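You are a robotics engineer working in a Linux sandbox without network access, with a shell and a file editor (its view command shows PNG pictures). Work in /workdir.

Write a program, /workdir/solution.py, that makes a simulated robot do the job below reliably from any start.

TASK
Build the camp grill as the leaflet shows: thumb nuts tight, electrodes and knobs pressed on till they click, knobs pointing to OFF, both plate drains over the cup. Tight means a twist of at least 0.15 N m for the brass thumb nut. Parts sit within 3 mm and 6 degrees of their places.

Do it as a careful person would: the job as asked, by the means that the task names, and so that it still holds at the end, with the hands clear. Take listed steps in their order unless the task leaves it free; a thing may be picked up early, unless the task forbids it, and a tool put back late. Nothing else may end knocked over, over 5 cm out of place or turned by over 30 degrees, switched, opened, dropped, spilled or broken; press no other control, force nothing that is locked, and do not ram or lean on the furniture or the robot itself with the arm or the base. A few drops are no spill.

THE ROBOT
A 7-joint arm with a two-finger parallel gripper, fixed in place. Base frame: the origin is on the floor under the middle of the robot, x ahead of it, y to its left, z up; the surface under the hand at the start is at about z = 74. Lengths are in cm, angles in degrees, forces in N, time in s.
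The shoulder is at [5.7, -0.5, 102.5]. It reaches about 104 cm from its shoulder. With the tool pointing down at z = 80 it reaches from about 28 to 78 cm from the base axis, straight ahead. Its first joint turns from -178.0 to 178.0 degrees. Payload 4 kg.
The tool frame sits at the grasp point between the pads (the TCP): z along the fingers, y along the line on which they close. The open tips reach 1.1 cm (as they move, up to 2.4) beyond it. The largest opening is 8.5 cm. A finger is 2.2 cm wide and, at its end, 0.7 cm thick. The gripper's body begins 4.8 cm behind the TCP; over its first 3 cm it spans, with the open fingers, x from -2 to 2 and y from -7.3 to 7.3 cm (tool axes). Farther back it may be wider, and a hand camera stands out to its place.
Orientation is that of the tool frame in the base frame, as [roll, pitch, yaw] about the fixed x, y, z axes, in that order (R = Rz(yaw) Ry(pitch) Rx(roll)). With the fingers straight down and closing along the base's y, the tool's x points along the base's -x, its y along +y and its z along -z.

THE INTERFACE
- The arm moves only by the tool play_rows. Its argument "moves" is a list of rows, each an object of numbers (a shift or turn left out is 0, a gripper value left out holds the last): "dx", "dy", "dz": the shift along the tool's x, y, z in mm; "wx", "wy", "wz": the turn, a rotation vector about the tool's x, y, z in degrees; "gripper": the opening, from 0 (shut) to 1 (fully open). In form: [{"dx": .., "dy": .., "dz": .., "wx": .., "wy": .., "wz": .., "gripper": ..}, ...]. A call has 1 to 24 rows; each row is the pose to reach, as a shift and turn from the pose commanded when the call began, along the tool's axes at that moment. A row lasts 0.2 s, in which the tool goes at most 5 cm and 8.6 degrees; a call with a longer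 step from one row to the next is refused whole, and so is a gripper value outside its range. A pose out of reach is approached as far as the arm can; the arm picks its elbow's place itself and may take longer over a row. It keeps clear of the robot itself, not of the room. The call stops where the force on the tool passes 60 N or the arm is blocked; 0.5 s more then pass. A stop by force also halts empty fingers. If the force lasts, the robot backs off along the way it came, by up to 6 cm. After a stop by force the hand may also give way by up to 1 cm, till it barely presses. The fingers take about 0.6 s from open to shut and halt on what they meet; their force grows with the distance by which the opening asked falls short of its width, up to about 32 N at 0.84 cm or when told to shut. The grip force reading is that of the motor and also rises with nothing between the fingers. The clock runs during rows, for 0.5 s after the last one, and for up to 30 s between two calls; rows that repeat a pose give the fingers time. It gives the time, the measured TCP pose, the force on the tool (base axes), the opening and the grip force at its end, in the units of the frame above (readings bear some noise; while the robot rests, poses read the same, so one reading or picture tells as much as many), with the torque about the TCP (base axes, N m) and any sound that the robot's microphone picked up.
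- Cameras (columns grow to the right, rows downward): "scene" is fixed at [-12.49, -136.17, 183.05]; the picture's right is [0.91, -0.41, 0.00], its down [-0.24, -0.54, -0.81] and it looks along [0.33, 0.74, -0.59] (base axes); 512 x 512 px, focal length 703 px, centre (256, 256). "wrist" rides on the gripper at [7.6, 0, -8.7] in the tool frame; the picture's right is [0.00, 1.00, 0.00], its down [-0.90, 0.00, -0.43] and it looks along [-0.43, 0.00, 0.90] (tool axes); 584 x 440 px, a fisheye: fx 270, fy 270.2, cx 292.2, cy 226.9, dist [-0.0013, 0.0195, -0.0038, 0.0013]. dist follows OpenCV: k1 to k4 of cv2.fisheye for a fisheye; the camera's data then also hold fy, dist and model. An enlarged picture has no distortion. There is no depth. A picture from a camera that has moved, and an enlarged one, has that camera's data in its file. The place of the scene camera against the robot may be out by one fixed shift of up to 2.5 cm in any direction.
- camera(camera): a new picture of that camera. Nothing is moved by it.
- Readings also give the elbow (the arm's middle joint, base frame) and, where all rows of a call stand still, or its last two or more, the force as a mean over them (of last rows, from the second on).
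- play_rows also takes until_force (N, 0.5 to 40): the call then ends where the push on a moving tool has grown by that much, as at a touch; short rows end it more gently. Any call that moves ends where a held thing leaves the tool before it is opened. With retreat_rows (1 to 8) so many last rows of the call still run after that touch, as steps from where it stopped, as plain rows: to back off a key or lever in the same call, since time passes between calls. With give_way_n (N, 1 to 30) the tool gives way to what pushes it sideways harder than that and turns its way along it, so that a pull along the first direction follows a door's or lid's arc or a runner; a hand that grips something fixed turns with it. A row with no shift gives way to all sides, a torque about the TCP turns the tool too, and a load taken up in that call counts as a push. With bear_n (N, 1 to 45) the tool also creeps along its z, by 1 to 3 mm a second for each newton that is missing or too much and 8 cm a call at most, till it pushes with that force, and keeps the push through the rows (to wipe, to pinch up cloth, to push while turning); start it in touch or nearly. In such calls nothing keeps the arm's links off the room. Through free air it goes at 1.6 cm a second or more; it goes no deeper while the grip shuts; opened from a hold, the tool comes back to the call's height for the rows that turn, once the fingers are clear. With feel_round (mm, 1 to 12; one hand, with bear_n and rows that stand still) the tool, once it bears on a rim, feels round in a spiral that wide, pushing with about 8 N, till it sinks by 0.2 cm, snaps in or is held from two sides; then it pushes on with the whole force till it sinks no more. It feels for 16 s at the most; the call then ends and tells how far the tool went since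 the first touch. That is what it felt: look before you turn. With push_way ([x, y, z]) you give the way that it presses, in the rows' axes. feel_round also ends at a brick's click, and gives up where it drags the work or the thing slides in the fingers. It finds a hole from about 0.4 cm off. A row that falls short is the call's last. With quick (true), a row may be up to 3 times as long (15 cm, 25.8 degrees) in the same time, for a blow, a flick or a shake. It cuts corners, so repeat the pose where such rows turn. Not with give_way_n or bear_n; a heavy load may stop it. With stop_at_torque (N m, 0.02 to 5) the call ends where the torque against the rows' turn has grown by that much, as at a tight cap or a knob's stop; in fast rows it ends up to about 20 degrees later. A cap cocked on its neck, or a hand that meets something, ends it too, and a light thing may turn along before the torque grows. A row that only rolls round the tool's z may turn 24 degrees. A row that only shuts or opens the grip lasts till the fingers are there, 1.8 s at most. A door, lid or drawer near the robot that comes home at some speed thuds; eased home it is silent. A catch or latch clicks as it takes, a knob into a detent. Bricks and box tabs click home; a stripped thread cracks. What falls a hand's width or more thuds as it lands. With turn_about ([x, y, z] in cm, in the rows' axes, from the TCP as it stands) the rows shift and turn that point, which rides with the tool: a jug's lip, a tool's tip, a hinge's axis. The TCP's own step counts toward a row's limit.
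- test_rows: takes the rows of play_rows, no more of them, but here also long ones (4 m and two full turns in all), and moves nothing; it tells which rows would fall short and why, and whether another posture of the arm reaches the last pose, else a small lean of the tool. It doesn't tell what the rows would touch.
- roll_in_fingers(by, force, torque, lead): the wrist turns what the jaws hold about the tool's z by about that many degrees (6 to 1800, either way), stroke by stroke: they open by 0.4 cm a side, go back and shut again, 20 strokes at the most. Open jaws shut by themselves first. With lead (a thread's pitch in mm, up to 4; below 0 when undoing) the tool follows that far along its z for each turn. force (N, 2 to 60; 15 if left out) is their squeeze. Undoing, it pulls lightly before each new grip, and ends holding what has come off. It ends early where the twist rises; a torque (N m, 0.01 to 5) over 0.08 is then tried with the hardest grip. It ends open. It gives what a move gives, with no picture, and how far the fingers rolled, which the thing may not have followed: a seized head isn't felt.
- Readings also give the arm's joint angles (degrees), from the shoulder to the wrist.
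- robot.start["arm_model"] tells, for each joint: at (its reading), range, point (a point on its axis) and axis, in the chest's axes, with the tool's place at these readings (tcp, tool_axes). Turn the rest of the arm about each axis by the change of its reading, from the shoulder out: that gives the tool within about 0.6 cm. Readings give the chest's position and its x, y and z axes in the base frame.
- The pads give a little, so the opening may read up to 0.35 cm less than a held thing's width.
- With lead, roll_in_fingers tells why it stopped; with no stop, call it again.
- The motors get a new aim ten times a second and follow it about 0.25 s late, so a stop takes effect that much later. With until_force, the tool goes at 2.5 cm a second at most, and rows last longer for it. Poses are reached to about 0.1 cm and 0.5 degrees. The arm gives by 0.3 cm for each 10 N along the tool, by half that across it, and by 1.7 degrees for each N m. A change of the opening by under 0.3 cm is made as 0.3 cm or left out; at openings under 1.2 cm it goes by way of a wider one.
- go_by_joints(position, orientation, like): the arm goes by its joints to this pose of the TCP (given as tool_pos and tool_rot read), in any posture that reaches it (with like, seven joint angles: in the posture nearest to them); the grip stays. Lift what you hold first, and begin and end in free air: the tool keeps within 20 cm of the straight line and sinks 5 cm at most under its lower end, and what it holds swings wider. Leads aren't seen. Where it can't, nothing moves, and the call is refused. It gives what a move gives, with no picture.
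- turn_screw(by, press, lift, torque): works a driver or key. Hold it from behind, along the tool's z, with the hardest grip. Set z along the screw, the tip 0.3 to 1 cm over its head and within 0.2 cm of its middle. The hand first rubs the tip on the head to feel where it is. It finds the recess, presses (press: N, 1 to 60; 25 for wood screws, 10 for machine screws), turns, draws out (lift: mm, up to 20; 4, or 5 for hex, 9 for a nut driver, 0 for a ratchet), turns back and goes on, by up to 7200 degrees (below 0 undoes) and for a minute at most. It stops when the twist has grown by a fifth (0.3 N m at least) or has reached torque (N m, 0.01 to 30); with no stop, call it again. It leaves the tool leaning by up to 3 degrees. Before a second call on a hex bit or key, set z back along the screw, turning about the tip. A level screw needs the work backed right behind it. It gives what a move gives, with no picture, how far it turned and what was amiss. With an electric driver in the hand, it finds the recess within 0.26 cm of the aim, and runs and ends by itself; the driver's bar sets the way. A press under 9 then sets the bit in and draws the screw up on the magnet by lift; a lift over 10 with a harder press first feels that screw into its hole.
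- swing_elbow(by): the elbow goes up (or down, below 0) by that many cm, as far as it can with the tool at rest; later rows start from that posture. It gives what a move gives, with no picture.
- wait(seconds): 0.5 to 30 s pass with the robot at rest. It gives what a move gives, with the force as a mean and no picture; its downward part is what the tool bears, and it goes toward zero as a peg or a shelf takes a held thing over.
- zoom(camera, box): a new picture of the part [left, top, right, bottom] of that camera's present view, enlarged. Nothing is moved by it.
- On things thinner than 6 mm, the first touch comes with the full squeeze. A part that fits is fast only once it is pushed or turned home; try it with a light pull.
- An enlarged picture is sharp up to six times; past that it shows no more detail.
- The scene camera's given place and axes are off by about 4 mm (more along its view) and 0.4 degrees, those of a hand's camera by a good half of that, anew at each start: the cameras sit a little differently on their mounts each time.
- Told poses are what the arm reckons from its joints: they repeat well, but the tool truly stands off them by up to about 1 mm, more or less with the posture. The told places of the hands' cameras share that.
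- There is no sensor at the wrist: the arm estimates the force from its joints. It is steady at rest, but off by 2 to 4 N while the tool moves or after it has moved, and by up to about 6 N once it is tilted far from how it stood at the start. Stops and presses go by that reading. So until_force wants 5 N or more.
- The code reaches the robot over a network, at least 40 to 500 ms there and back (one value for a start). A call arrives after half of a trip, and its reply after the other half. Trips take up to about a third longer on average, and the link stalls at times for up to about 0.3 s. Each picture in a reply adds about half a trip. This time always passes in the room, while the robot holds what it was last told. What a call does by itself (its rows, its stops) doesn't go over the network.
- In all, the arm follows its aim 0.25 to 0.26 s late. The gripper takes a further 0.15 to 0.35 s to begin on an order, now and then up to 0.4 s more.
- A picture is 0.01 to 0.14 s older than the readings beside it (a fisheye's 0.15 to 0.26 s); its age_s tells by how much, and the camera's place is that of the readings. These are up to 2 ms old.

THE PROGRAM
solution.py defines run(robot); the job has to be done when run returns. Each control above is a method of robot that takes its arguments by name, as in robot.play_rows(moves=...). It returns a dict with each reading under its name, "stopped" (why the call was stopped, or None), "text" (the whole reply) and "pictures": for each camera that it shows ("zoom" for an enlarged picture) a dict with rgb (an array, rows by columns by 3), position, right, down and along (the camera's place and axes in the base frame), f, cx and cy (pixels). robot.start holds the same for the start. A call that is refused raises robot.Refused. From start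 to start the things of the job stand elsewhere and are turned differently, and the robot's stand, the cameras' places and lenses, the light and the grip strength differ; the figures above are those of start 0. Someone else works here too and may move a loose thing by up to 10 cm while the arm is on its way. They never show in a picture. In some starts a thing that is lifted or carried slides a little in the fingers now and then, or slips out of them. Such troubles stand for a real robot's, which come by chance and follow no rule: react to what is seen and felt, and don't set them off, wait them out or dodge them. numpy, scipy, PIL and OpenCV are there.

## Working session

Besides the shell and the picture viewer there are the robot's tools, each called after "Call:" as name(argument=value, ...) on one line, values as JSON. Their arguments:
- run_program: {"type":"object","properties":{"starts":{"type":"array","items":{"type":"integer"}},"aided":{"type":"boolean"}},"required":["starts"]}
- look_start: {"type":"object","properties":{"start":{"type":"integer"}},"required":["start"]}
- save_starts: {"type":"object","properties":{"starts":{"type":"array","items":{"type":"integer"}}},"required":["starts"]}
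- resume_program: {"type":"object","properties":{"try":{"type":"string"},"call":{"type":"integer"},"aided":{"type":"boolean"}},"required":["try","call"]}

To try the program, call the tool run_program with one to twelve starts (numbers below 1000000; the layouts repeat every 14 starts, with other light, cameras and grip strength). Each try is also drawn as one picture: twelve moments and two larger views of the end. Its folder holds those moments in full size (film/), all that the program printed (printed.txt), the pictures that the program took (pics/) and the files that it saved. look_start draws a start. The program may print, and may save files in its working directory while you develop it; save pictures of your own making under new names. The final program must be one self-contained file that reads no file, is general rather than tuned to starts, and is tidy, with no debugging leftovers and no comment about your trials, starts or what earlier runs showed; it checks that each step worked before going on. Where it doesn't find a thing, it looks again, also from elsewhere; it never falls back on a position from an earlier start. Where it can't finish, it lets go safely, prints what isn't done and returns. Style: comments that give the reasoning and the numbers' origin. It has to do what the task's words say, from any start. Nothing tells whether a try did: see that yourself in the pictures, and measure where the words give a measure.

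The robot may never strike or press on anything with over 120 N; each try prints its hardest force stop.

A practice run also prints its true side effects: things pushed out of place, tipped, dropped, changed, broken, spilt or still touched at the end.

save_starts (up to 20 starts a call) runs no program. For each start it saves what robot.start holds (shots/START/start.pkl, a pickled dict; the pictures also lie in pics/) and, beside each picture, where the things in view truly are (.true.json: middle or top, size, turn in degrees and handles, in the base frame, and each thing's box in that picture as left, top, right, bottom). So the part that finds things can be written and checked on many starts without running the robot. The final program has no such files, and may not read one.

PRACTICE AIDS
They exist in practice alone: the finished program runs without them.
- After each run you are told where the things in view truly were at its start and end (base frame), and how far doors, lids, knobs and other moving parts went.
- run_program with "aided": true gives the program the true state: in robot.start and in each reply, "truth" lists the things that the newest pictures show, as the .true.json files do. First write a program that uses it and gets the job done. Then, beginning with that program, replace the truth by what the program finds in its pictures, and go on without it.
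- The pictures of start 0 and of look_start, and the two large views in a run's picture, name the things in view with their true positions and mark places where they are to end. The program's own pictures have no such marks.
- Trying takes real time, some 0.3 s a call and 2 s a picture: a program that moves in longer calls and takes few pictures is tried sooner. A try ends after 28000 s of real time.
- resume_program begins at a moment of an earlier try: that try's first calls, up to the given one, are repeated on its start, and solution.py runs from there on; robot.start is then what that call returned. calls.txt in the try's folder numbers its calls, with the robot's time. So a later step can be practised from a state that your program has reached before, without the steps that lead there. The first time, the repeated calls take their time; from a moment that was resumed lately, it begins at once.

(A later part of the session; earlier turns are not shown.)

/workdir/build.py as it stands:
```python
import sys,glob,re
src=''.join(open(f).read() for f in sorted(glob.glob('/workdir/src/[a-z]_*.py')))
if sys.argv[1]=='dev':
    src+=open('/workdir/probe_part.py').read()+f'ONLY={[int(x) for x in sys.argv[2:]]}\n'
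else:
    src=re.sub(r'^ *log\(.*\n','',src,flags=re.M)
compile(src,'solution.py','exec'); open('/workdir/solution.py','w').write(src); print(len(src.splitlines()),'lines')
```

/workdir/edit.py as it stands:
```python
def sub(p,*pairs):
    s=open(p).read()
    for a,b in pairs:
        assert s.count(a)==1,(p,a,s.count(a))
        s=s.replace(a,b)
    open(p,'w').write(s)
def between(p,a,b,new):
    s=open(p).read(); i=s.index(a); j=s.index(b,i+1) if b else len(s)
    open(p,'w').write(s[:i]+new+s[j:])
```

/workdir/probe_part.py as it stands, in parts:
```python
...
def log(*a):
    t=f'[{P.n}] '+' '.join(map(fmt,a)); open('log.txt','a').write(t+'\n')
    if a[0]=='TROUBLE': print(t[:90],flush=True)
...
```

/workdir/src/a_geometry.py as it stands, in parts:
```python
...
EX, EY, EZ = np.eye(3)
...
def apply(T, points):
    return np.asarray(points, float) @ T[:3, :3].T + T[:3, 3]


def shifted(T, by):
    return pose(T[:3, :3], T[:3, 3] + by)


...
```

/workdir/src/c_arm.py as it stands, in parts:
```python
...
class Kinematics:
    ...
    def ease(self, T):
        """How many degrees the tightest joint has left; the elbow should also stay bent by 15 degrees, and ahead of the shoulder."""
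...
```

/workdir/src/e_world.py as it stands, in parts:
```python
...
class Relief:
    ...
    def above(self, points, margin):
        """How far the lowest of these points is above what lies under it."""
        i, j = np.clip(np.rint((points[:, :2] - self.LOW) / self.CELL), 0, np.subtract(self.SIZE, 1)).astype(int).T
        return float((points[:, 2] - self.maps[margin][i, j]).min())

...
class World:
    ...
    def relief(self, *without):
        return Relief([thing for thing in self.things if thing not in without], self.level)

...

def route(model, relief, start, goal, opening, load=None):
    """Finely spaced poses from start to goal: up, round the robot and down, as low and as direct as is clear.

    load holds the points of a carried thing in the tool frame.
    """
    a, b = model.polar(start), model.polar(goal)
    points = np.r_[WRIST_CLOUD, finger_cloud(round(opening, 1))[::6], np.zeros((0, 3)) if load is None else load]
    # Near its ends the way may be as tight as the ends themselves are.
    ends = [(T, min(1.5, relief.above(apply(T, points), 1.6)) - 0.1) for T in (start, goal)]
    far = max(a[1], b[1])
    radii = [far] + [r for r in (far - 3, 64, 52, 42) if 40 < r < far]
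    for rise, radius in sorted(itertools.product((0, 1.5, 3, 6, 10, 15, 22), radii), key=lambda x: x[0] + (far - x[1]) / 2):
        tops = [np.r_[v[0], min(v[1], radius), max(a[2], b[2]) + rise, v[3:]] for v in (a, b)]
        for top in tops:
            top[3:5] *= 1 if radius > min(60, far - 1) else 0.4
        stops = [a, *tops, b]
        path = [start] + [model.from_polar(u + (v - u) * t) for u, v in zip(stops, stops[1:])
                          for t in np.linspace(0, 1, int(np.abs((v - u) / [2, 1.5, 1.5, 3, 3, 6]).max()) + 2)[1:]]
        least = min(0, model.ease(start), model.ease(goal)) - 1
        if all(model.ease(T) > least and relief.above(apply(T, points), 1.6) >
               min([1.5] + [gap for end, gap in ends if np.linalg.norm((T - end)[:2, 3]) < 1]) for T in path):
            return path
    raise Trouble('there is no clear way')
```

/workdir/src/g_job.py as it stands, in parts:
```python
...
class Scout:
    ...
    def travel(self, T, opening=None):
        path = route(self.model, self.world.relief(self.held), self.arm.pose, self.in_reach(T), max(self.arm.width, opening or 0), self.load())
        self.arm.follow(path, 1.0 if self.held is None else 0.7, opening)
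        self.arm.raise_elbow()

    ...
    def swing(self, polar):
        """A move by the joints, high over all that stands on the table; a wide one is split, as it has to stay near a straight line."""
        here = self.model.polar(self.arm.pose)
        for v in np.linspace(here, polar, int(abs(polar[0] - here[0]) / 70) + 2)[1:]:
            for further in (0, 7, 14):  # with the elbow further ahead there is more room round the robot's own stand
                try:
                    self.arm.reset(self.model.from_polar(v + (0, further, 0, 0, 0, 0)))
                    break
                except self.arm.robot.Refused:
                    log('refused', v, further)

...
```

View /workdir/runs/026_start32/film.png

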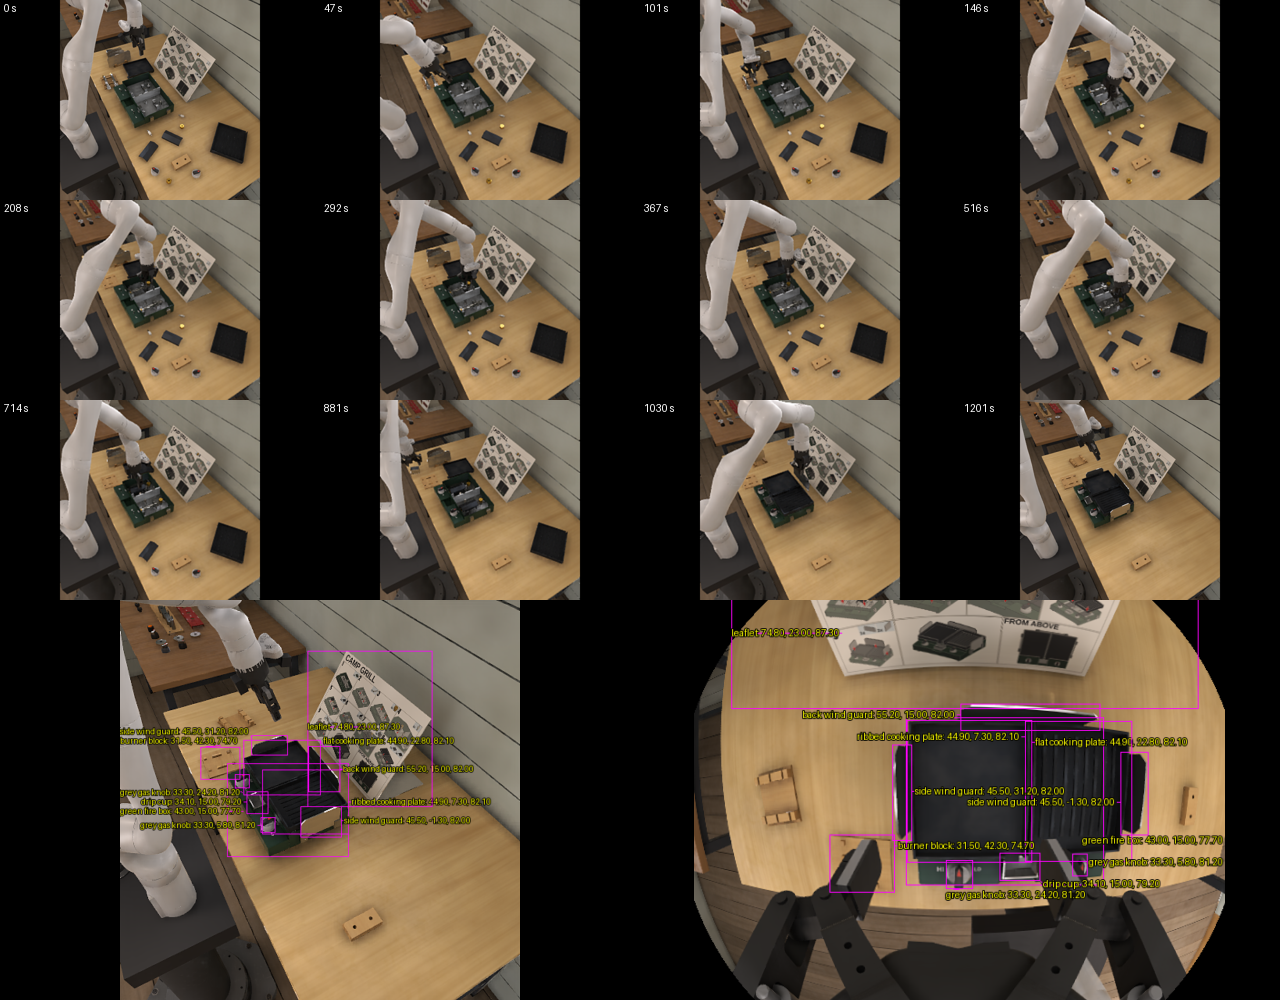

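```bash
cd /workdir && cat runs/026_start32/log.txt | cut -c1-170 | head -230
```

```text
[27] mount (0.01 0.09 -0.39) (0.12 -0.06 0.03) pads (-0.12 -0.07 0.22) 0.72 box (42.67 14.96 73.74) -89.93
[27] found leaflet (65.01 23.00) -89.92 0.56
[27] found flat plate (52.47 44.47) -93.55 0.56
[27] found ribbed plate (69.11 -30.08) 127.47 0.43
[27] found full rack (43.88 60.09) 6.54 0.21
[27] found tent (45.01 -14.38) 31.99 0.61
[27] found tent (31.21 -15.14) 117.50 0.59
[27] found knob (45.01 -35.11) -107.60 0.36
[27] found knob (29.33 -25.40) 30.29 0.31
[27] found burner (33.90 40.59) 176.88 0.44
[27] found burner (28.87 40.84) 177.07 0.42
[27] found cup (42.09 71.08) 157.11 0.09
[27] found block (41.90 -27.48) -0.18 0.46
[27] found nut (32.38 -32.27) -11.65 0.38
[27] found nut (52.92 -11.33) 41.74 0.34
[27] found electrode (36.14 -5.44) -172.66 0.29
[27] found electrode (56.67 -4.56) -137.23 0.28
[28] take burner (4) (55.86 49.67 77.25 3.55 -10.40 -148.77) -> (30.79 44.27 79.72 6.13 10.32 -30.71)
[31] inspect burner (0.02 -0.09 -0.02) (1.57 5.42 0.15) 0.60
[31] cradle (((36.51 42.01) 0.13) ((31.43 42.28) 0.46))
[33] down 0.01 (0.05 0.01 0.01)
[34] width 1.80 37.80
[40] in hand (-0.08 0.04 -0.01) (-0.63 -0.22 -0.15) 0.55 0.00
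[40] sight (0.02 0.01 0.06) -0.02 0.53
[41] aim (0 0) (0.06 -0.02 2.09) (-0.13 -0.08 0.49)
[43] landed -0.03 (0.08 0.03) t 116.70 z 79.79 F (-0.20 0.20 -0.20) Tz 0.08 w 1.80  S
[47] sight (0.01 -0.00 0.04) -0.02 0.55
[47] check burner (-0.01 0.06 -0.12) (-0.11 0.05 0.14) 0.62
[47] take burner (4) (60.99 47.27 77.27 5.13 -10.31 -153.93) -> (10.80 38.74 79.72 2.23 11.79 -10.73)
[49] inspect burner (0.05 -0.08 -0.04) (0.67 3.59 -0.00) 0.62
[51] down -0.07 (0.00 -0.06 -0.07)
[52] width 1.80 37.60
[58] in hand (-0.13 0.02 0.01) (0.01 0.02 0.06) 0.62 0.00
[58] sight (-0.05 0.06 0.07) -0.00 0.50
[59] aim (0 0) (-0.02 0.00 2.10) (0.29 -0.22 0.20)
[61] landed -0.01 (-0.04 0.02) t 155.00 z 80.13 F (-1.70 0.40 1.40) Tz 0.08 w 1.80  S
[65] sight (0.01 0.03 0.04) 0.03 0.52
[65] check burner (0.02 0.03 -0.11) (0.23 0.11 0.34) 0.67
[65] take nut (0) (-50.70 41.70 77.13 0.00 0.00 -20.95) -> (27.04 49.86 81.33 0.00 0.00 3.03)
[67] inspect nut (0.01 0.08 0.00) (0.00 0.00 -1.99) 0.40
[69] down 0.01 (0.10 -0.02 0.01)
[70] width 2.08 38.10
[76] in hand (-0.08 -0.01 0.00) (0.06 0.54 -0.68) 0.50 0.00
[76] sight (0.01 -0.01 0.04) -0.07 0.49
[77] aim (0 0) (0.05 0.05 1.74) (-0.15 -0.01 -0.01)
[79] landed 0.52 (-0.05 -0.02) t 192.00 z 82.12 F (-0.60 0.90 -0.90) Tz 0.20 w 2.08  S
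[83] stroke 180.20 t 201.60 z 82.06 F (5.40 2.80 -1.40) Tz 0.07 w 2.08   23.50 (0.22 0.06 -0.05)
[87] stroke 360.60 t 213.50 z 82.03 F (4.30 1.70 -1.00) Tz -0.01 w 2.08   24.20 (0.22 0.10 -0.08)
[91] stroke 540.50 t 226.90 z 81.98 F (3.60 2.00 -1.00) Tz 0.16 w 2.08   24.70 (0.19 0.04 -0.13)
[95] stroke 720.70 t 240.70 z 82.00 F (5.80 3.10 -1.30) Tz 0.05 w 2.08   25.10 (0.19 0.06 -0.11)
[99] stroke 900.70 t 255.50 z 81.95 F (4.00 2.10 0.10) Tz -0.04 w 2.08   25.40 (0.21 0.06 -0.16)
[103] stroke 1081.20 t 267.80 z 81.87 F (5.60 1.90 -0.60) Tz 0.10 w 2.08   25.70 (0.21 0.04 -0.24)
[107] stroke 1261.30 t 280.20 z 81.84 F (6.20 1.80 -0.70) Tz -0.14 w 2.08   25.90 (0.22 0.08 -0.27)
[111] stroke 1441.40 t 292.40 z 81.79 F (4.60 2.30 -0.60) Tz -0.11 w 2.08   26.00 (0.21 0.09 -0.32)
[115] stroke 1480.30 t 302.80 z 81.81 F (0.10 0.40 -1.40) Tz 0.03 w 2.08  S -12.10 (0.10 0.06 -0.31)
[116] probe t 303.80 z 81.81 F (1.40 0.80 -0.60) Tz 0.05 w 2.08  
[117] probe t 304.90 z 81.80 F (0.00 0.10 -0.60) Tz -0.03 w 2.08  
[118] probe t 305.90 z 81.80 F (0.20 -0.30 -0.90) Tz 0.01 w 2.08  
[122] stroke 1684.10 t 316.80 z 81.77 F (5.70 0.00 -2.10) Tz 0.07 w 2.08   26.90 (0.22 0.02 -0.34)
[126] stroke 1864.40 t 328.90 z 81.75 F (4.60 0.60 -0.60) Tz -0.02 w 2.08   27.00 (0.23 0.06 -0.36)
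[130] stroke 2044.70 t 341.50 z 81.69 F (4.30 2.30 -0.50) Tz 0.11 w 2.08   27.00 (0.21 0.05 -0.42)
[131] probe t 342.50 z 81.69 F (4.50 1.80 -1.10) Tz 0.05 w 2.08  
[132] probe t 343.50 z 81.69 F (5.90 1.90 -1.10) Tz 0.08 w 2.08  
[133] probe t 344.60 z 81.69 F (4.40 0.90 -1.20) Tz 0.08 w 2.08  
[137] stroke 2176.00 t 357.90 z 81.65 F (0.60 1.30 -0.90) Tz -0.16 w 2.08  S -2.40 (0.15 0.10 -0.47)
[138] probe t 359.00 z 81.65 F (1.30 -0.10 -1.40) Tz 0.19 w 2.08  
[139] probe t 360.00 z 81.65 F (0.80 0.90 -1.20) Tz 0.44 w 2.08  
[140] probe t 361.10 z 81.64 F (-0.40 -0.80 -0.50) Tz 0.37 w 2.12  
[141] probe t 362.10 z 81.64 F (0.00 -1.00 -1.50) Tz 0.56 w 2.16  
[142] probe t 363.10 z 81.63 F (0.30 -0.10 -1.30) Tz 0.35 w 2.28  
[142] tight 2215.00
[144] take nut (0) (-13.57 48.30 77.13 0.00 0.00 -4.69) -> (9.29 45.02 81.33 0.00 0.00 20.78)
[146] inspect nut (-0.07 -0.01 0.00) (0.00 0.00 3.85) 0.35
[148] down -0.07 (-0.02 -0.01 -0.07)
[149] width 2.08 37.80
[154] in hand (-0.03 -0.01 0.00) (-0.07 0.58 -1.41) 0.48 0.00
[154] sight (-0.03 0.02 0.02) -0.03 0.47
[155] aim (0 0) (-0.07 -0.04 1.66) (0.21 -0.09 -0.04)
[157] landed 0.62 (-0.04 -0.00) t 392.90 z 82.11 F (0.60 1.40 0.10) Tz 0.11 w 2.08  S
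[161] stroke 180.10 t 402.70 z 82.10 F (3.00 0.40 -0.40) Tz 0.16 w 2.08   27.00 (0.20 -0.07 -0.08)
[165] stroke 360.40 t 414.60 z 82.10 F (3.80 -0.20 -1.40) Tz 0.00 w 2.08   26.80 (0.20 -0.05 -0.08)
[169] stroke 541.00 t 427.90 z 82.06 F (4.20 0.80 -1.00) Tz 0.00 w 2.08   26.70 (0.21 -0.10 -0.12)
[173] stroke 721.40 t 442.20 z 81.99 F (3.20 1.00 -0.30) Tz -0.06 w 2.08   26.60 (0.18 -0.09 -0.19)
[177] stroke 902.00 t 453.90 z 81.92 F (3.40 1.00 0.20) Tz 0.00 w 2.08   26.50 (0.20 -0.08 -0.26)
[181] stroke 939.90 t 463.90 z 82.01 F (1.20 1.50 0.10) Tz 0.02 w 2.08  S -12.80 (0.13 0.06 -0.18)
[182] probe t 464.90 z 82.01 F (0.20 1.20 -0.30) Tz 0.04 w 2.08  
[183] probe t 466.00 z 82.01 F (-0.70 0.60 -0.10) Tz -0.08 w 2.08  
[184] probe t 467.00 z 82.00 F (0.10 0.00 -0.90) Tz 0.03 w 2.08  
[188] stroke 1144.00 t 476.50 z 81.94 F (3.30 -1.00 -1.00) Tz 0.01 w 2.08   26.90 (0.21 -0.08 -0.24)
[192] stroke 1324.10 t 488.30 z 81.88 F (4.50 -0.10 -0.50) Tz 0.07 w 2.08   26.90 (0.20 -0.00 -0.30)
[196] stroke 1353.40 t 497.80 z 81.89 F (1.50 0.70 0.20) Tz 0.23 w 2.08  S -14.80 (0.09 0.01 -0.29)
[197] probe t 498.80 z 81.89 F (-0.10 0.80 -0.80) Tz 0.08 w 2.08  
[198] probe t 499.80 z 81.89 F (-1.30 -0.40 0.20) Tz 0.11 w 2.08  
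[199] probe t 500.90 z 81.88 F (-0.10 1.20 -0.60) Tz 0.17 w 2.08  
[203] stroke 1557.60 t 510.60 z 81.86 F (3.10 0.00 -0.50) Tz 0.15 w 2.08   24.90 (0.20 -0.09 -0.32)
[207] stroke 1738.10 t 522.50 z 81.82 F (4.00 1.20 -0.70) Tz 0.14 w 2.08   25.00 (0.19 -0.06 -0.36)
[211] stroke 1798.80 t 533.00 z 81.81 F (1.00 0.70 0.50) Tz -0.09 w 2.08  S -7.90 (0.15 0.06 -0.37)
[212] probe t 534.00 z 81.80 F (1.20 1.40 -0.30) Tz 0.03 w 2.08  
[213] probe t 535.00 z 81.80 F (0.50 1.20 -0.50) Tz -0.05 w 2.08  
[214] probe t 536.10 z 81.80 F (0.90 0.80 -0.90) Tz -0.04 w 2.08  
[218] stroke 2002.70 t 548.30 z 81.69 F (0.40 0.60 -0.80) Tz 0.23 w 2.08  S 15.00 (0.23 -0.08 -0.49)
[219] probe t 549.30 z 81.69 F (0.30 1.70 0.00) Tz 0.09 w 2.08  
[220] probe t 550.30 z 81.69 F (0.20 1.10 -0.80) Tz 0.07 w 2.08  
[221] probe t 551.40 z 81.72 F (-0.60 -1.20 -1.40) Tz 0.12 w 2.08  
[225] stroke 2193.70 t 562.90 z 81.76 F (1.90 1.70 -1.50) Tz -0.27 w 2.08  S 17.90 (0.20 -0.04 -0.42)
[226] probe t 564.00 z 81.76 F (0.70 0.50 -0.60) Tz 0.47 w 2.12  
[227] probe t 565.00 z 81.75 F (0.10 1.00 1.00) Tz 0.59 w 2.20  
[227] tight 2208.20
[229] take electrode (0) (-13.78 31.33 76.45 37.31 14.41 -68.88) -> (27.56 42.68 79.41 -26.88 42.16 -147.48)
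[231] inspect electrode (0.05 0.13 0.00) (0.00 0.00 -1.20) 0.53
[233] down -0.02 (0.05 -0.01 -0.02)
[234] width 1.28 38.50
[241] in hand (-0.15 0.10 0.03) (-0.96 -0.11 0.12) 0.38 0.00
[241] sight (0.02 -0.08 0.05) -0.03 0.53
[242] aim (0 0) (-0.03 0.02 1.80) (-0.12 0.16 -0.12)
[244] landed 0.10 (0.03 -0.02) t 603.10 z 79.94 F (-3.00 3.70 1.30) Tz 0.69 w 1.28  S
[245] press 10 t 605.10 z 79.95 F (-3.00 2.50 0.40) Tz 0.55 w 1.28  S
[246] press 15 t 607.70 z 79.81 F (-4.10 2.90 1.30) Tz 0.52 w 1.28 heard S
[248] take electrode (0) (-6.64 52.44 76.45 26.03 30.38 -40.59) -> (15.05 39.19 79.41 48.29 12.96 105.02)
[251] inspect electrode (-0.04 0.13 0.00) (0.00 -0.00 -3.76) 0.53
[253] down -0.03 (0.02 -0.05 -0.03)
[254] width 1.28 38.00
[262] in hand (-0.13 -0.07 -0.01) (0.87 0.10 0.14) 0.37 0.00
[262] sight (-0.04 0.05 0.04) 0.00 0.60
[263] aim (0 0) (-0.01 -0.07 1.78) (-0.01 0.02 0.14)
[265] landed 0.06 (-0.04 -0.03) t 656.00 z 79.89 F (-0.10 1.40 2.70) Tz 0.45 w 1.28  S
[266] press 10 t 658.00 z 79.88 F (-0.40 0.60 3.50) Tz 0.39 w 1.28  S
[267] press 15 t 660.30 z 79.75 F (-0.40 0.90 1.90) Tz 0.23 w 1.28 heard S
[269] take tent (0) (-20.22 41.61 76.05 0.00 0.00 -37.79) -> (31.62 43.22 80.45 0.00 0.00 -31.55)
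[273] inspect tent (-0.02 0.04 0.00) (0.00 0.00 0.19) 0.69
[276] down -0.01 (-0.05 -0.02 -0.01)
[277] width 4.84 37.90
[282] in hand (0.03 0.05 -0.01) (-0.17 -0.91 -0.12) 0.55 0.00
[282] sight (0.00 0.00 0.08) 0.02 0.52
[283] aim (0 0) (-0.14 -0.05 1.12) (0.03 0.11 0.12)
[285] landed 0.62 (-0.11 -0.01) t 700.30 z 81.33 F (0.60 1.90 -0.50) Tz 0.13 w 4.84  S
[288] in hand (-0.03 -0.02 -0.04) (-0.08 0.06 -0.12) 0.58 0.00
[288] sight (0.01 0.01 0.06) 0.00 0.52
[289] aim (0 0) (-0.04 -0.00 1.05) (-0.16 0.05 0.26)
[291] landed 0.07 (0.03 0.02) t 708.20 z 80.73 F (-0.30 2.00 -0.40) Tz 0.12 w 4.84  S
[295] sight (0.00 0.01 0.05) 0.03 0.50
[295] check tent (0.01 0.06 0.03) (-0.01 -0.21 0.22) 0.64
[295] take tent (18) (-27.79 30.52 76.23 -9.86 6.83 55.29) -> (10.60 39.47 80.63 2.19 11.80 -10.53)
[297] inspect tent (-0.05 0.05 0.00) (0.00 0.00 -0.02) 0.66
[299] down -0.03 (0.02 0.04 -0.03)
[300] width 4.84 37.70
[305] in hand (0.07 0.06 -0.04) (0.20 -0.90 -0.05) 0.63 0.00
[305] sight (-0.02 0.01 0.08) 0.02 0.48
[306] aim (0 0) (0.03 -0.04 1.05) (-0.09 0.00 0.17)
[308] landed 0.00 (0.04 -0.02) t 742.30 z 80.84 F (0.00 1.50 0.50) Tz 0.16 w 4.84  S
[312] sight (-0.04 0.02 0.07) -0.01 0.53
[312] check tent (0.03 0.05 0.00) (0.18 -0.04 0.18) 0.61
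[312] take knob (3) (-47.43 34.60 77.98 0.00 0.00 -12.28) -> (41.71 36.29 83.83 0.00 0.00 138.36)
[314] inspect knob (-0.05 0.04 0.00) (0.00 0.00 0.07) 0.62
[316] down -0.06 (-0.04 0.01 -0.06)
[317] width 1.28 37.20
[325] in hand (0.15 0.03 -0.00) (-0.03 1.62 -0.68) 0.64 0.00
[325] sight (0.02 -0.02 0.03) -0.03 0.52
[326] aim (0 0) (-0.00 0.01 1.88) (0.02 0.02 -0.06)
[328] landed 0.11 (-0.00 0.01) t 787.90 z 84.12 F (-0.60 0.80 0.00) Tz 0.06 w 1.28  S
[329] press 10 t 789.90 z 84.12 F (-1.00 0.80 0.40) Tz 0.16 w 1.28  S
[330] press 15 t 792.20 z 83.98 F (0.40 1.10 -1.50) Tz 0.07 w 1.28 heard S
[335] sight (-0.00 -0.02 0.03) 0.07 0.56
[335] check knob (-0.02 -0.01 -0.03) (-0.12 0.31 0.28) 0.60
[335] take knob (0) (-42.01 52.41 77.98 0.00 0.00 24.41) -> (11.97 27.72 83.83 0.00 0.00 -11.89)
[339] inspect knob (-0.13 0.03 0.00) (0.00 0.00 1.35) 0.62
[341] down -0.02 (0.00 0.03 -0.02)
[342] width 1.28 37.90
[347] in hand (-0.00 0.07 -0.00) (-0.05 0.90 -0.56) 0.66 0.00
[347] sight (0.01 0.04 0.03) -0.01 0.60
[348] aim (0 0) (0.00 0.03 1.83) (-0.25 0.01 -0.10)
[350] landed 0.09 (0.02 0.01) t 835.10 z 84.15 F (-0.20 1.40 -0.50) Tz 0.07 w 1.28  S
[351] press 10 t 836.90 z 84.14 F (-0.10 1.50 -0.30) Tz 0.12 w 1.28  S
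[352] press 15 t 839.10 z 84.12 F (0.30 1.60 0.40) Tz 0.03 w 1.28  S
[353] press 21 t 841.80 z 83.98 F (-0.20 1.70 -0.70) Tz -0.12 w 1.28 heard S
[357] sight (-0.03 -0.00 -0.01) 0.01 0.68
[357] check knob (-0.01 -0.01 0.00) (-0.50 0.40 0.88) 0.64
[357] take cup (3 0) (63.04 79.27 77.50 1.42 -19.95 4.07) -> (70.32 59.02 77.50 -0.00 -20.00 -0.00)
[359] inspect cup (0.09 -0.01 0.00) (0.00 0.00 1.02) 0.55
[361] down -0.05 (0.03 -0.01 -0.05)
[362] width 5.60 37.90
[367] in hand (-0.02 -0.05 0.01) (0.15 -0.23 -0.07) 0.50 0.00
[371] take cup (0) (70.32 59.47 78.05 0.00 0.00 -0.00) -> (28.12 31.72 81.45 0.00 0.00 -28.05)
[373] inspect cup (-0.03 0.01 0.00) (0.00 0.00 0.16) 0.51
[375] down -0.04 (0.02 -0.02 -0.04)
[376] width 5.60 38.10
[382] in hand (0.01 0.02 -0.00) (0.33 0.49 -0.38) 0.50 0.00
[382] sight (0.02 0.05 0.03) -0.04 0.57
[383] aim (0 0) (-0.05 0.03 2.57) (0.13 -0.19 -0.05)
[385] landed 0.04 (0.12 0.06) t 910.90 z 81.69 F (-0.10 1.90 0.40) Tz 0.08 w 5.60  S
[389] sight (0.01 0.03 0.04) -0.01 0.69
[389] check cup (0.04 -0.00 -0.06) (-0.27 -0.05 -0.17) 0.68
[389] take flat plate (0) (47.46 70.34 77.29 0.00 0.00 -51.01) -> (37.37 49.53 83.99 0.00 0.00 -37.30)
[391] inspect flat plate (0.07 -0.03 0.00) (0.00 0.00 0.02) 0.64
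[393] down -0.01 (0.05 0.03 -0.01)
[394] width 0.40 35.30
[397] in hand (0.03 0.02 -0.00) (1.19 -0.17 -0.12) 0.67 0.00
[401] in hand (0.03 0.02 0.00) (0.05 -0.11 0.14) 0.54 0.00
[401] sight (0.03 -0.04 0.06) 0.03 0.63
[402] aim (0 0) (0.01 -0.00 1.24) (-0.06 0.07 0.27)
[404] landed 0.07 (-0.00 0.03) t 947.60 z 84.32 F (0.60 1.10 -2.90) Tz 0.07 w 0.40  S
[408] sight (0.00 -0.02 0.06) 0.03 0.63
[408] check flat plate (-0.17 -0.02 0.02) (-0.23 -0.38 0.04) 0.59
[408] take ribbed plate (0) (-22.90 63.14 77.29 0.00 0.00 -119.63) -> (-0.20 39.40 83.99 0.00 0.00 0.27)
[412] inspect ribbed plate (-0.01 -0.01 0.00) (0.00 0.00 0.07) 0.67
[415] down -0.04 (0.04 -0.09 -0.04)
[416] width 0.40 35.20
[419] in hand (0.05 0.13 -0.00) (-1.47 -0.08 -0.09) 0.53 0.00
[424] in hand (-0.18 -0.07 -0.01) (-0.04 -0.31 -0.36) 0.53 0.00
[424] sight (-0.05 0.04 0.01) 0.02 0.63
[425] aim (0 0) (-0.02 -0.11 1.32) (0.09 -0.32 0.08)
[427] landed 0.14 (0.01 -0.08) t 997.00 z 84.30 F (0.70 1.10 -4.50) Tz 0.11 w 0.40  S
[431] sight (-0.05 0.02 0.04) -0.02 0.71
[431] check ribbed plate (0.03 0.09 0.09) (0.03 -0.21 -0.32) 0.51
[431] take back guard (0) (55.91 68.36 82.79 0.00 0.00 -49.38) -> (17.01 51.20 86.19 0.00 0.00 73.07)
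[435] inspect back guard (0.10 -0.24 0.01) (-3.26 -0.37 0.43) 0.74
[437] down -0.02 (-0.04 -0.00 -0.02)
[438] width 0.28 33.00
[445] in hand (0.15 -0.03 -0.00) (-0.06 0.11 -0.15) 0.74 0.00
[445] sight (-0.19 0.01 0.01) 0.21 0.78
[446] aim (0 0) (-0.02 0.05 2.50) (0.01 -0.06 -0.33)
[448] landed 0.04 (0.09 0.02) t 1041.60 z 86.43 F (0.80 1.00 -0.60) Tz 0.02 w 0.28  S
[454] sight (-0.18 0.00 0.01) 0.10 0.72
[454] check back guard (-0.05 -0.26 0.05) (4.18 0.09 -0.28) 0.88
[454] take side guard (2) (58.67 70.15 82.99 -11.84 -9.21 127.87) -> (-1.53 40.89 86.39 -0.42 14.99 1.61)
[459] inspect side guard (0.10 -0.28 0.01) (-3.58 -0.41 0.49) 0.76
[461] down -0.05 (0.07 -0.03 -0.05)
[462] width 0.28 33.50
[469] in hand (-0.27 0.03 0.02) (-0.17 -0.16 -0.12) 0.66 0.00
[469] sight (-0.05 0.29 0.01) 0.06 0.63
```

```bash
cd /workdir && grep -v found runs/026_start33/log.txt | cut -c1-190 | head -50; sed -n 20,62p runs/026_start33/replies.txt | cut -c1-260
```

```text
[14] refused (90.02 38.00 107.00 0.00 0.00 0.00) 0
[17] refused (108.02 52.00 107.00 0.00 -25.00 0.00) 0
[18] refused (108.02 52.00 107.00 0.00 -25.00 0.00) 7
[19] refused (108.02 52.00 107.00 0.00 -25.00 0.00) 14
[30] mount (0.03 -0.12 0.02) (0.06 0.23 -0.13) pads (0.06 0.10 0.20) 0.81 box (44.51 38.75 73.79) 40.85
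[31] take burner (0) (77.84 45.92 77.04 -3.02 -1.68 -128.72) -> (45.50 62.38 79.59 0.00 0.00 85.35)
[34] inspect burner (-0.09 -0.09 0.00) (-3.32 5.18 0.33) 0.65
[34] cradle (((17.10 46.93) 0.15) ((13.23 43.73) 0.52))
[36] down -0.09 (0.01 -0.05 -0.09)
[37] width 1.79 22.40
[45] in hand (-0.24 -0.07 0.01) (-0.04 0.43 -0.19) 0.48 0.00
[45] sight (-0.14 -0.00 0.02) 0.07 0.60
[46] aim (0 0) (0.04 0.03 2.10) (0.32 -0.17 0.07)
[48] landed 0.07 (0.09 0.05) t 107.10 z 79.80 F (0.60 0.70 2.20) Tz -0.02 w 1.79  S
[52] sight (-0.12 -0.01 0.00) 0.07 0.59
[52] check burner (0.04 -0.11 -0.10) (-0.11 -0.29 -0.02) 0.51
[52] take burner (0) (82.18 42.05 77.04 -3.57 1.03 -132.49) -> (47.02 47.05 79.59 0.00 0.00 83.83)
[56] inspect burner (0.06 0.06 -0.01) (2.95 0.72 0.02) 0.62
[59] down 0.02 (0.07 0.00 0.02)
[60] width 1.79 22.80
[63] TROUBLE it slipped out of the fingers t 134.60 z 85.85 F (-0.40 -0.60 1.70) Tz -0.16 w 0.00 heard S
[75] refused (117.44 38.00 107.00 0.00 0.00 0.00) 0
[76] refused (117.44 38.00 107.00 0.00 0.00 0.00) 7
[77] refused (117.44 38.00 107.00 0.00 0.00 0.00) 14
[79] refused (99.44 52.00 107.00 0.00 -25.00 0.00) 0
[80] refused (99.44 52.00 107.00 0.00 -25.00 0.00) 7
[81] refused (99.44 52.00 107.00 0.00 -25.00 0.00) 14
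[111] refused (99.44 52.00 107.00 0.00 -25.00 0.00) 0
[112] refused (99.44 52.00 107.00 0.00 -25.00 0.00) 7
[113] refused (99.44 52.00 107.00 0.00 -25.00 0.00) 14
[119] refused (117.44 38.00 107.00 0.00 0.00 0.00) 0
[120] refused (117.44 38.00 107.00 0.00 0.00 0.00) 7
[121] refused (117.44 38.00 107.00 0.00 0.00 0.00) 14
[123] refused (99.44 52.00 107.00 0.00 -25.00 0.00) 0
[124] refused (99.44 52.00 107.00 0.00 -25.00 0.00) 7
[125] refused (99.44 52.00 107.00 0.00 -25.00 0.00) 14
[155] refused (99.44 52.00 107.00 0.00 -25.00 0.00) 0
[156] refused (99.44 52.00 107.00 0.00 -25.00 0.00) 7
[157] refused (99.44 52.00 107.00 0.00 -25.00 0.00) 14
[163] refused (117.44 38.00 107.00 0.00 0.00 0.00) 0
[164] refused (117.44 38.00 107.00 0.00 0.00 0.00) 7
[165] refused (117.44 38.00 107.00 0.00 0.00 0.00) 14
[167] refused (99.44 52.00 107.00 0.00 -25.00 0.00) 0
[168] refused (99.44 52.00 107.00 0.00 -25.00 0.00) 7
[169] refused (99.44 52.00 107.00 0.00 -25.00 0.00) 14
[199] refused (99.44 52.00 107.00 0.00 -25.00 0.00) 0
[200] refused (99.44 52.00 107.00 0.00 -25.00 0.00) 7
[201] refused (99.44 52.00 107.00 0.00 -25.00 0.00) 14
[207] refused (117.44 38.00 107.00 0.00 0.00 0.00) 0
[208] refused (117.44 38.00 107.00 0.00 0.00 0.00) 7
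[38] play_rows 4 {'until_force': 8} 84.60 (15.77 44.94 78.71) (177.10 -0.30 -50.50) F (0.80 0.10 -0.20) T (-0.07 0.17 -0.17) w 1.79 J (81 41 7 100 -10 42 -119) ()
[39] play_rows 4 {} 86.50 (15.76 44.95 80.20) (177.20 -0.30 -50.50) F (0.10 -1.00 -0.80) T (0.21 0.01 -0.21) w 1.79 J (82 40 8 100 -9 44 -119) ()
[40] play_rows 14 {} 90.00 (24.21 47.15 85.75) (179.00 1.70 0.00) F (-0.30 -0.80 1.40) T (-0.04 -0.15 0.09) w 1.79 J (65 39 -4 88 2 55 -70) ()
[41] play_rows 16 {} 93.80 (37.55 47.29 85.77) (-179.30 0.40 70.10) F (0.20 -0.20 0.80) T (-0.15 -0.05 0.03) w 1.79 J (45 47 -22 74 17 63 2) ()
[42] play_rows 15 {} 97.30 (49.69 44.39 85.76) (-180.00 0.00 130.80) F (0.40 -0.20 0.00) T (-0.18 -0.12 -0.32) w 1.79 J (31 56 -34 59 30 72 69) ()
[43] swing_elbow 0 {'by': 30} 99.30 (49.67 44.40 85.76) (-180.00 0.00 130.80) F (1.80 1.40 0.30) T (-0.10 0.31 -0.26) w 1.79 J (45 52 -2 60 1 68 85) (out of reach, approached as far as the arm can: row 1)
[44] play_rows 9 {'until_force': 8} 101.70 (49.66 44.35 82.08) (-179.90 0.00 130.80) F (0.30 0.60 1.10) T (-0.03 -0.01 0.26) w 1.79 J (44 54 -2 62 2 64 84) ()
[46] play_rows 3 {} 103.20 (49.47 44.67 81.83) (179.70 0.30 130.80) F (0.50 0.30 -0.20) T (-0.09 -0.09 0.05) w 1.79 J (45 54 -2 63 2 63 84) ()
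[47] play_rows 11 {'until_force': 5} 105.80 (49.44 44.63 79.83) (179.70 0.20 130.80) F (0.50 -0.40 2.10) T (0.06 0.08 0.11) w 1.79 J (46 56 0 64 1 60 85) (stopped in row 10: the force on the tool changed by as much as was asked; the commanded pose now lies on 
[48] play_rows 3 {'until_force': 5} 107.10 (49.52 44.69 79.80) (180.00 0.20 130.90) F (0.60 0.70 2.20) T (-0.08 0.02 -0.02) w 1.79 J (46 56 0 63 1 61 85) (stopped in row 3: the force on the tool changed by as much as was asked; the commanded pose now lies on t
[49] play_rows 1 {} 108.20 (49.39 44.60 79.82) (179.90 0.20 130.90) F (0.70 0.10 2.30) T (-0.03 0.07 -0.01) w 2.68 J (46 56 -1 64 1 61 85) ()
[50] play_rows 6 {} 110.50 (49.40 44.64 83.87) (179.90 0.20 130.90) F (0.60 0.00 -0.40) T (0.07 -0.04 0.09) w 2.68 J (45 53 -1 61 1 66 84) ()
[51] play_rows 2 {} 112.20 (49.39 44.62 83.84) (180.00 0.20 130.90) F (0.60 0.00 -0.40) T (0.05 -0.05 0.08) w 8.52 J (45 53 -1 61 1 66 84) ()
[53] play_rows 15 {} 116.50 (28.21 46.87 84.30) (178.10 -0.50 38.10) F (1.70 0.80 1.70) T (-0.13 0.25 -0.19) w 8.52 J (80 42 23 88 -16 54 -14) ()
[54] play_rows 15 {} 120.00 (11.77 41.72 84.24) (-178.50 -3.40 -50.30) F (-0.60 -0.40 1.20) T (0.15 -0.01 0.08) w 8.52 J (118 39 50 108 -34 51 -102) ()
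[55] swing_elbow 0 {'by': 30} 120.90 (11.77 41.71 84.23) (-178.50 -3.40 -50.30) F (-0.60 -0.40 1.00) T (0.13 -0.01 0.06) w 8.52 J (118 39 50 108 -34 51 -102) (out of reach, approached as far as the arm can: row 1)
[57] play_rows 3 {} 123.40 (11.83 41.71 84.28) (-177.00 -0.50 -50.20) F (0.40 -0.60 1.70) T (-0.03 0.02 -0.01) w 2.68 J (120 39 56 111 -40 49 -94) ()
[58] swing_elbow 0 {'by': 30} 124.30 (11.83 41.71 84.27) (-177.00 -0.50 -50.20) F (0.40 -0.60 1.70) T (-0.04 -0.01 -0.04) w 2.68 J (120 39 56 111 -40 49 -94) (out of reach, approached as far as the arm can: row 1)
[59] play_rows 16 {'until_force': 6.0} 128.00 (11.91 41.73 77.30) (-177.10 -0.60 -50.70) F (0.40 0.20 1.40) T (0.06 0.00 -0.04) w 2.68 J (115 46 47 114 -49 40 -88) ()
[60] play_rows 1 {} 129.20 (11.88 41.73 77.31) (-177.10 -0.50 -50.70) F (0.20 0.10 1.20) T (0.08 0.02 -0.02) w 1.79 J (115 46 47 114 -49 40 -88) ()
[61] play_rows 4 {'until_force': 8} 130.60 (11.83 41.76 78.83) (-177.10 -0.50 -50.70) F (-0.10 -0.60 -0.60) T (0.14 0.00 -0.12) w 1.79 J (116 44 49 114 -47 42 -90) ()
[62] play_rows 4 {} 132.40 (11.81 41.74 80.36) (-177.10 -0.50 -50.70) F (0.40 0.10 1.60) T (-0.02 0.07 0.01) w 1.79 J (117 42 50 113 -45 44 -92) ()
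[63] play_rows 13 {} 134.60 (13.74 41.77 85.85) (-177.50 -1.10 -37.60) F (-0.40 -0.60 1.70) T (-0.05 0.05 -0.16) w 0.00 J (119 38 58 110 -39 52 -80) (heard: thud stopped in row 6: the held thing left the tool; the commanded pose is now the measured one)
[64] play_rows 1 {} 135.80 (13.71 41.75 85.86) (-177.60 -1.10 -37.70) F (-0.20 -0.30 2.00) T (-0.06 0.07 -0.18) w 2.20 J (119 38 58 110 -39 52 -80) ()
[65] play_rows 7 {} 138.20 (13.75 41.79 92.86) (-177.50 -1.10 -37.70) F (0.10 -0.10 0.30) T (0.01 -0.05 -0.06) w 2.20 J (128 39 76 104 -40 68 -78) ()
[66] play_rows 10 {} 141.30 (13.76 41.77 104.15) (-177.50 -1.20 -37.70) F (0.30 0.00 1.20) T (0.01 0.02 -0.03) w 2.20 J (133 39 93 91 -38 89 -77) ()
[67] go_by_joints 0 {} 146.30 (14.71 47.15 104.24) (-180.00 0.10 79.30) F (0.00 -0.50 0.10) T (-0.04 0.03 0.08) w 2.20 J (80 24 1 76 0 80 0) ()
[68] play_rows 9 {} 148.80 (23.24 33.80 94.91) (-179.90 -5.40 63.10) F (0.50 1.80 1.40) T (-0.11 0.20 -0.06) w 8.52 J (67 12 5 112 -2 50 2) ()
[70] play_rows 6 {} 150.70 (12.79 37.31 94.94) (179.90 -5.40 79.50) F (-0.30 -2.10 1.00) T (0.41 -0.21 -0.14) w 8.52 J (77 13 -3 112 1 50 -1) ()
[72] play_rows 6 {} 152.70 (1.89 37.64 94.99) (179.80 -5.40 96.10) F (0.20 -1.60 1.50) T (0.22 -0.19 0.11) w 8.52 J (89 13 -8 112 3 50 -3) ()
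[74] play_rows 8 {} 157.20 (1.03 45.70 107.11) (-180.00 0.10 96.10) F (0.10 -0.80 2.10) T (0.31 -0.07 -0.13) w 8.52 J (83 22 -21 76 8 84 -7) ()
[83] go_by_joints 0 {} 159.40 (11.56 37.46 107.23) (-180.00 -0.10 81.60) F (-0.30 -1.20 0.60) T (0.26 0.11 -0.18) w 8.52 J (79 10 -2 91 0 79 0) ()
[85] go_by_joints 0 {} 161.80 (29.17 46.45 107.21) (-179.70 -25.00 63.50) F (0.80 0.60 2.40) T (-0.47 0.10 -0.08) w 8.52 J (63 12 0 94 -1 50 1) ()
[87] go_by_joints 0 {} 164.20 (32.58 27.05 107.22) (-179.90 0.10 45.40) F (-0.70 1.00 1.20) T (-0.07 -0.18 -0.10) w 8.52 J (45 10 0 91 0 80 0) ()
[89] go_by_joints 0 {} 166.60 (52.05 23.92 107.17) (-180.00 -25.00 27.60) F (-0.30 0.10 1.00) T (0.12 -0.06 -0.02) w 8.52 J (28 12 1 94 -1 49 1) ()
[91] go_by_joints 0 {} 169.00 (43.44 6.25 107.17) (-180.00 -0.10 9.40) F (0.90 1.00 0.60) T (-0.05 0.27 0.04) w 8.52 J (9 10 0 91 0 79 0) ()
[93] go_by_joints 0 {} 171.40 (57.31 -7.68 107.18) (180.00 -24.90 -8.60) F (1.10 1.90 1.20) T (-0.08 0.26 -0.09) w 8.52 J (-8 12 0 94 0 50 0) ()
[95] go_by_joints 0 {} 173.80 (53.36 -7.13 104.18) (-179.80 0.00 -8.60) F (1.40 -0.40 1.60) T (-0.01 0.08 -0.13) w 8.52 J (-8 24 1 77 -1 79 1) ()
[96] play_rows 4 {} 177.30 (51.52 -6.79 107.26) (179.70 0.00 -8.60) F (0.70 -0.50 0.90) T (0.18 0.07 -0.06) w 8.52 J (-8 21 1 76 0 83 0) ()
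[97] go_by_joints 0 {} 178.90 (39.96 -16.92 107.21) (-179.80 0.00 -26.40) F (0.00 -0.60 0.70) T (0.24 -0.02 -0.13) w 8.52 J (-25 10 2 91 -1 79 1) ()
[99] go_by_joints 0 {} 181.30 (57.34 -7.58 107.18) (179.70 -25.00 -8.60) F (1.80 0.20 0.30) T (0.27 0.22 0.05) w 8.52 J (-10 12 -2 94 1 49 -1) ()
[101] go_by_joints 0 {} 183.70 (43.41 6.41 107.17) (-180.00 0.00 9.40) F (0.40 0.20 2.60) T (0.07 -0.01 -0.29) w 8.52 J (9 10 -1 91 0 79 0) ()
[103] go_by_joints 0 {} 186.10 (52.03 24.03 107.16) (-179.90 -25.00 27.10) F (0.00 0.20 2.70) T (-0.05 0.05 -0.22) w 8.52 J (26 12 -2 94 1 49 -1) ()
```

View /workdir/runs/026_start33/film.png

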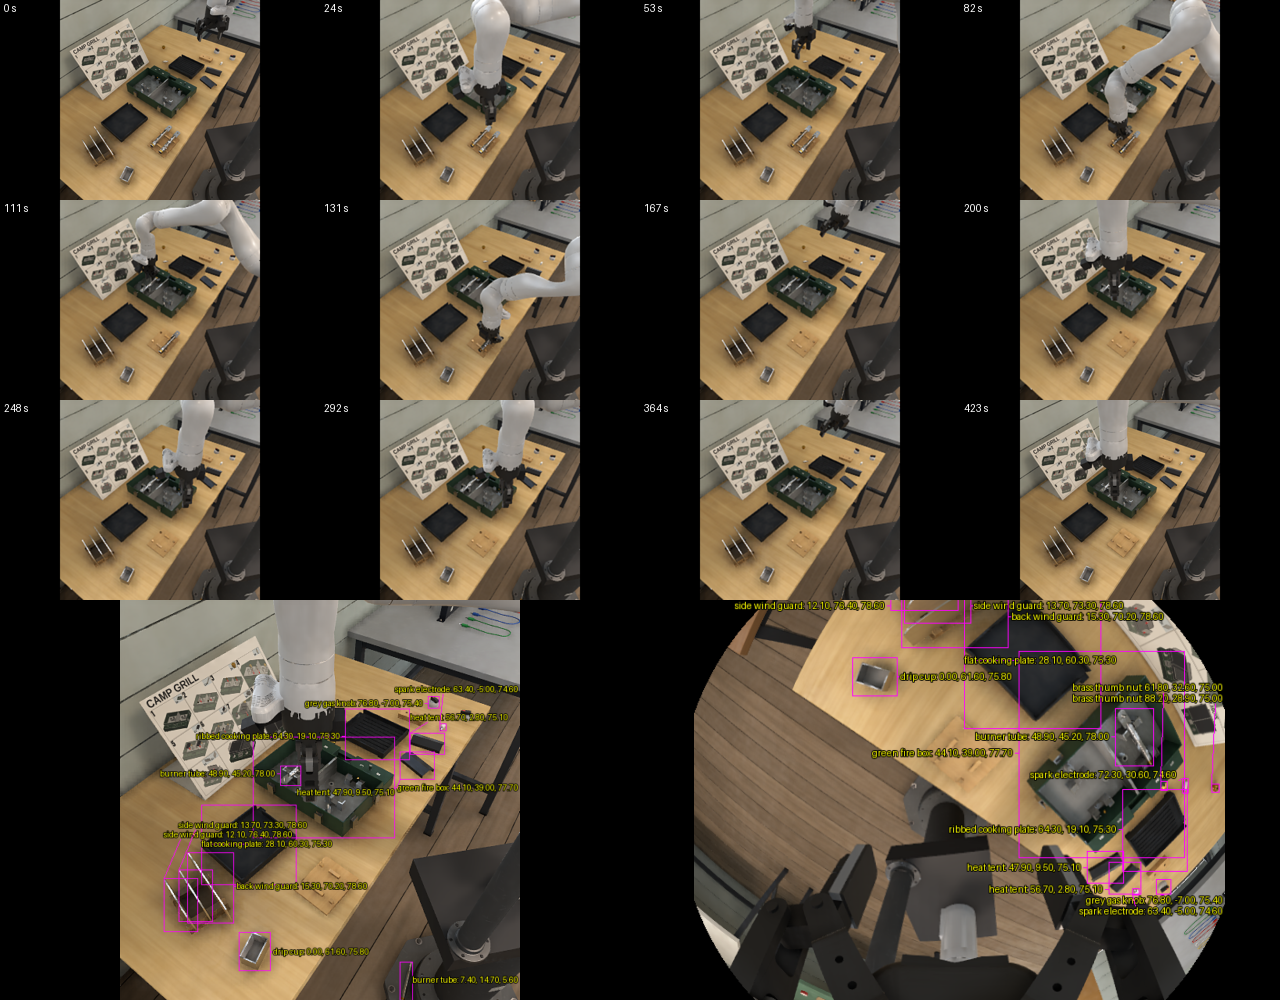

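```bash
cd /workdir; grep -i -m5 refus runs/026_start33/calls.txt | cut -c1-400; sed -n 12,22p runs/026_start33/calls.txt | cut -c1-300; ls runs/026_start33 runs/026_start33/film | head -60
```

```text
12 21.2 s go_by_joints
13 21.3 s camera
14 23.8 s go_by_joints
15 23.9 s camera
16 24.2 s camera
17 32.5 s go_by_joints
18 32.5 s zoom
19 39.4 s go_by_joints
20 39.5 s zoom
21 46.2 s go_by_joints
22 46.3 s zoom
runs/026_start33:
calls.txt
film
film.png
fits.pkl
log.txt
o0030_1_x.jpg
o0034_1_burner.jpg
o0034_2_burner.jpg
o0034_3_cradle.jpg
o0034_4_cradle.jpg
o0045_1_burner.jpg
o0045_2_box.jpg
o0052_1_box.jpg
o0052_2_burner.jpg
o0056_1_burner.jpg
o0056_2_burner.jpg
o0073_1_burner.jpg
o0073_2_burner.jpg
o0073_3_burner.jpg
o0073_4_burner.jpg
o0073_5_burner.jpg
o0073_6_burner.jpg
o0073_7_burner.jpg
o0073_8_burner.jpg
pics
printed.txt
replies.txt
solution.py

runs/026_start33/film:
00_0s.png
01_24s.png
02_53s.png
03_82s.png
04_111s.png
05_131s.png
06_167s.png
07_200s.png
08_248s.png
09_292s.png
10_364s.png
11_423s.png
```

```bash
cd /workdir && cat > /tmp/e1.py <<'EOF'
from edit import sub, between
sub('src/e_world.py',
("def route(model, relief, start, goal, opening, load=None):", '''def lowered(path, relief, points, load):
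    """The same way, no higher than need be, lest a slip end in a long fall. 4 cm still clears any loose part that is not on the maps."""
    heights = np.array([T[2, 3] for T in path])
    spare = [0] + [min(relief.above(apply(T, points), 1.6) - 1.7, apply(T, load)[:, 2].min() - relief.level - 4) for T in path[1:-1]] + [0]
    steps = np.arange(len(path))
    needed = (heights - spare - 0.8 * np.abs(steps[:, None] - steps)).max(1)  # with ramps up to what is high
    return [shifted(T, by * EZ) for T, by in zip(path, np.minimum(needed - heights, 0))]


def route(model, relief, start, goal, opening, load):'''),
("np.zeros((0, 3)) if load is None else load]", "load]"),
("        least = min(0, model.ease(start), model.ease(goal)) - 1\n", "        path = lowered(path, relief, points, load) if len(load) else path\n        least = min(0, model.ease(start), model.ease(goal)) - 1\n"))
sub('src/g_job.py',
("1.0 if self.held is None else 0.7, opening)", "1.0 if self.held is None else 0.5, opening)"),
("                except self.arm.robot.Refused:\n                    log('refused', v, further)", "                except self.arm.robot.Refused as refusal:\n                    log('refused', v, further, refusal)\n                    continue"))
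EOF
PYTHONPATH=. python3 /tmp/e1.py && grep -n "route(" *.py src/*.py | grep -v solution
python3 build.py dev 2 3 4 5 6 7 8 9
```

```text
src/e_world.py:126:def route(model, relief, start, goal, opening, load):
src/g_job.py:59:        path = route(self.model, self.world.relief(self.held), self.arm.pose, self.in_reach(T), max(self.arm.width, opening or 0), self.load())
1963 lines
```

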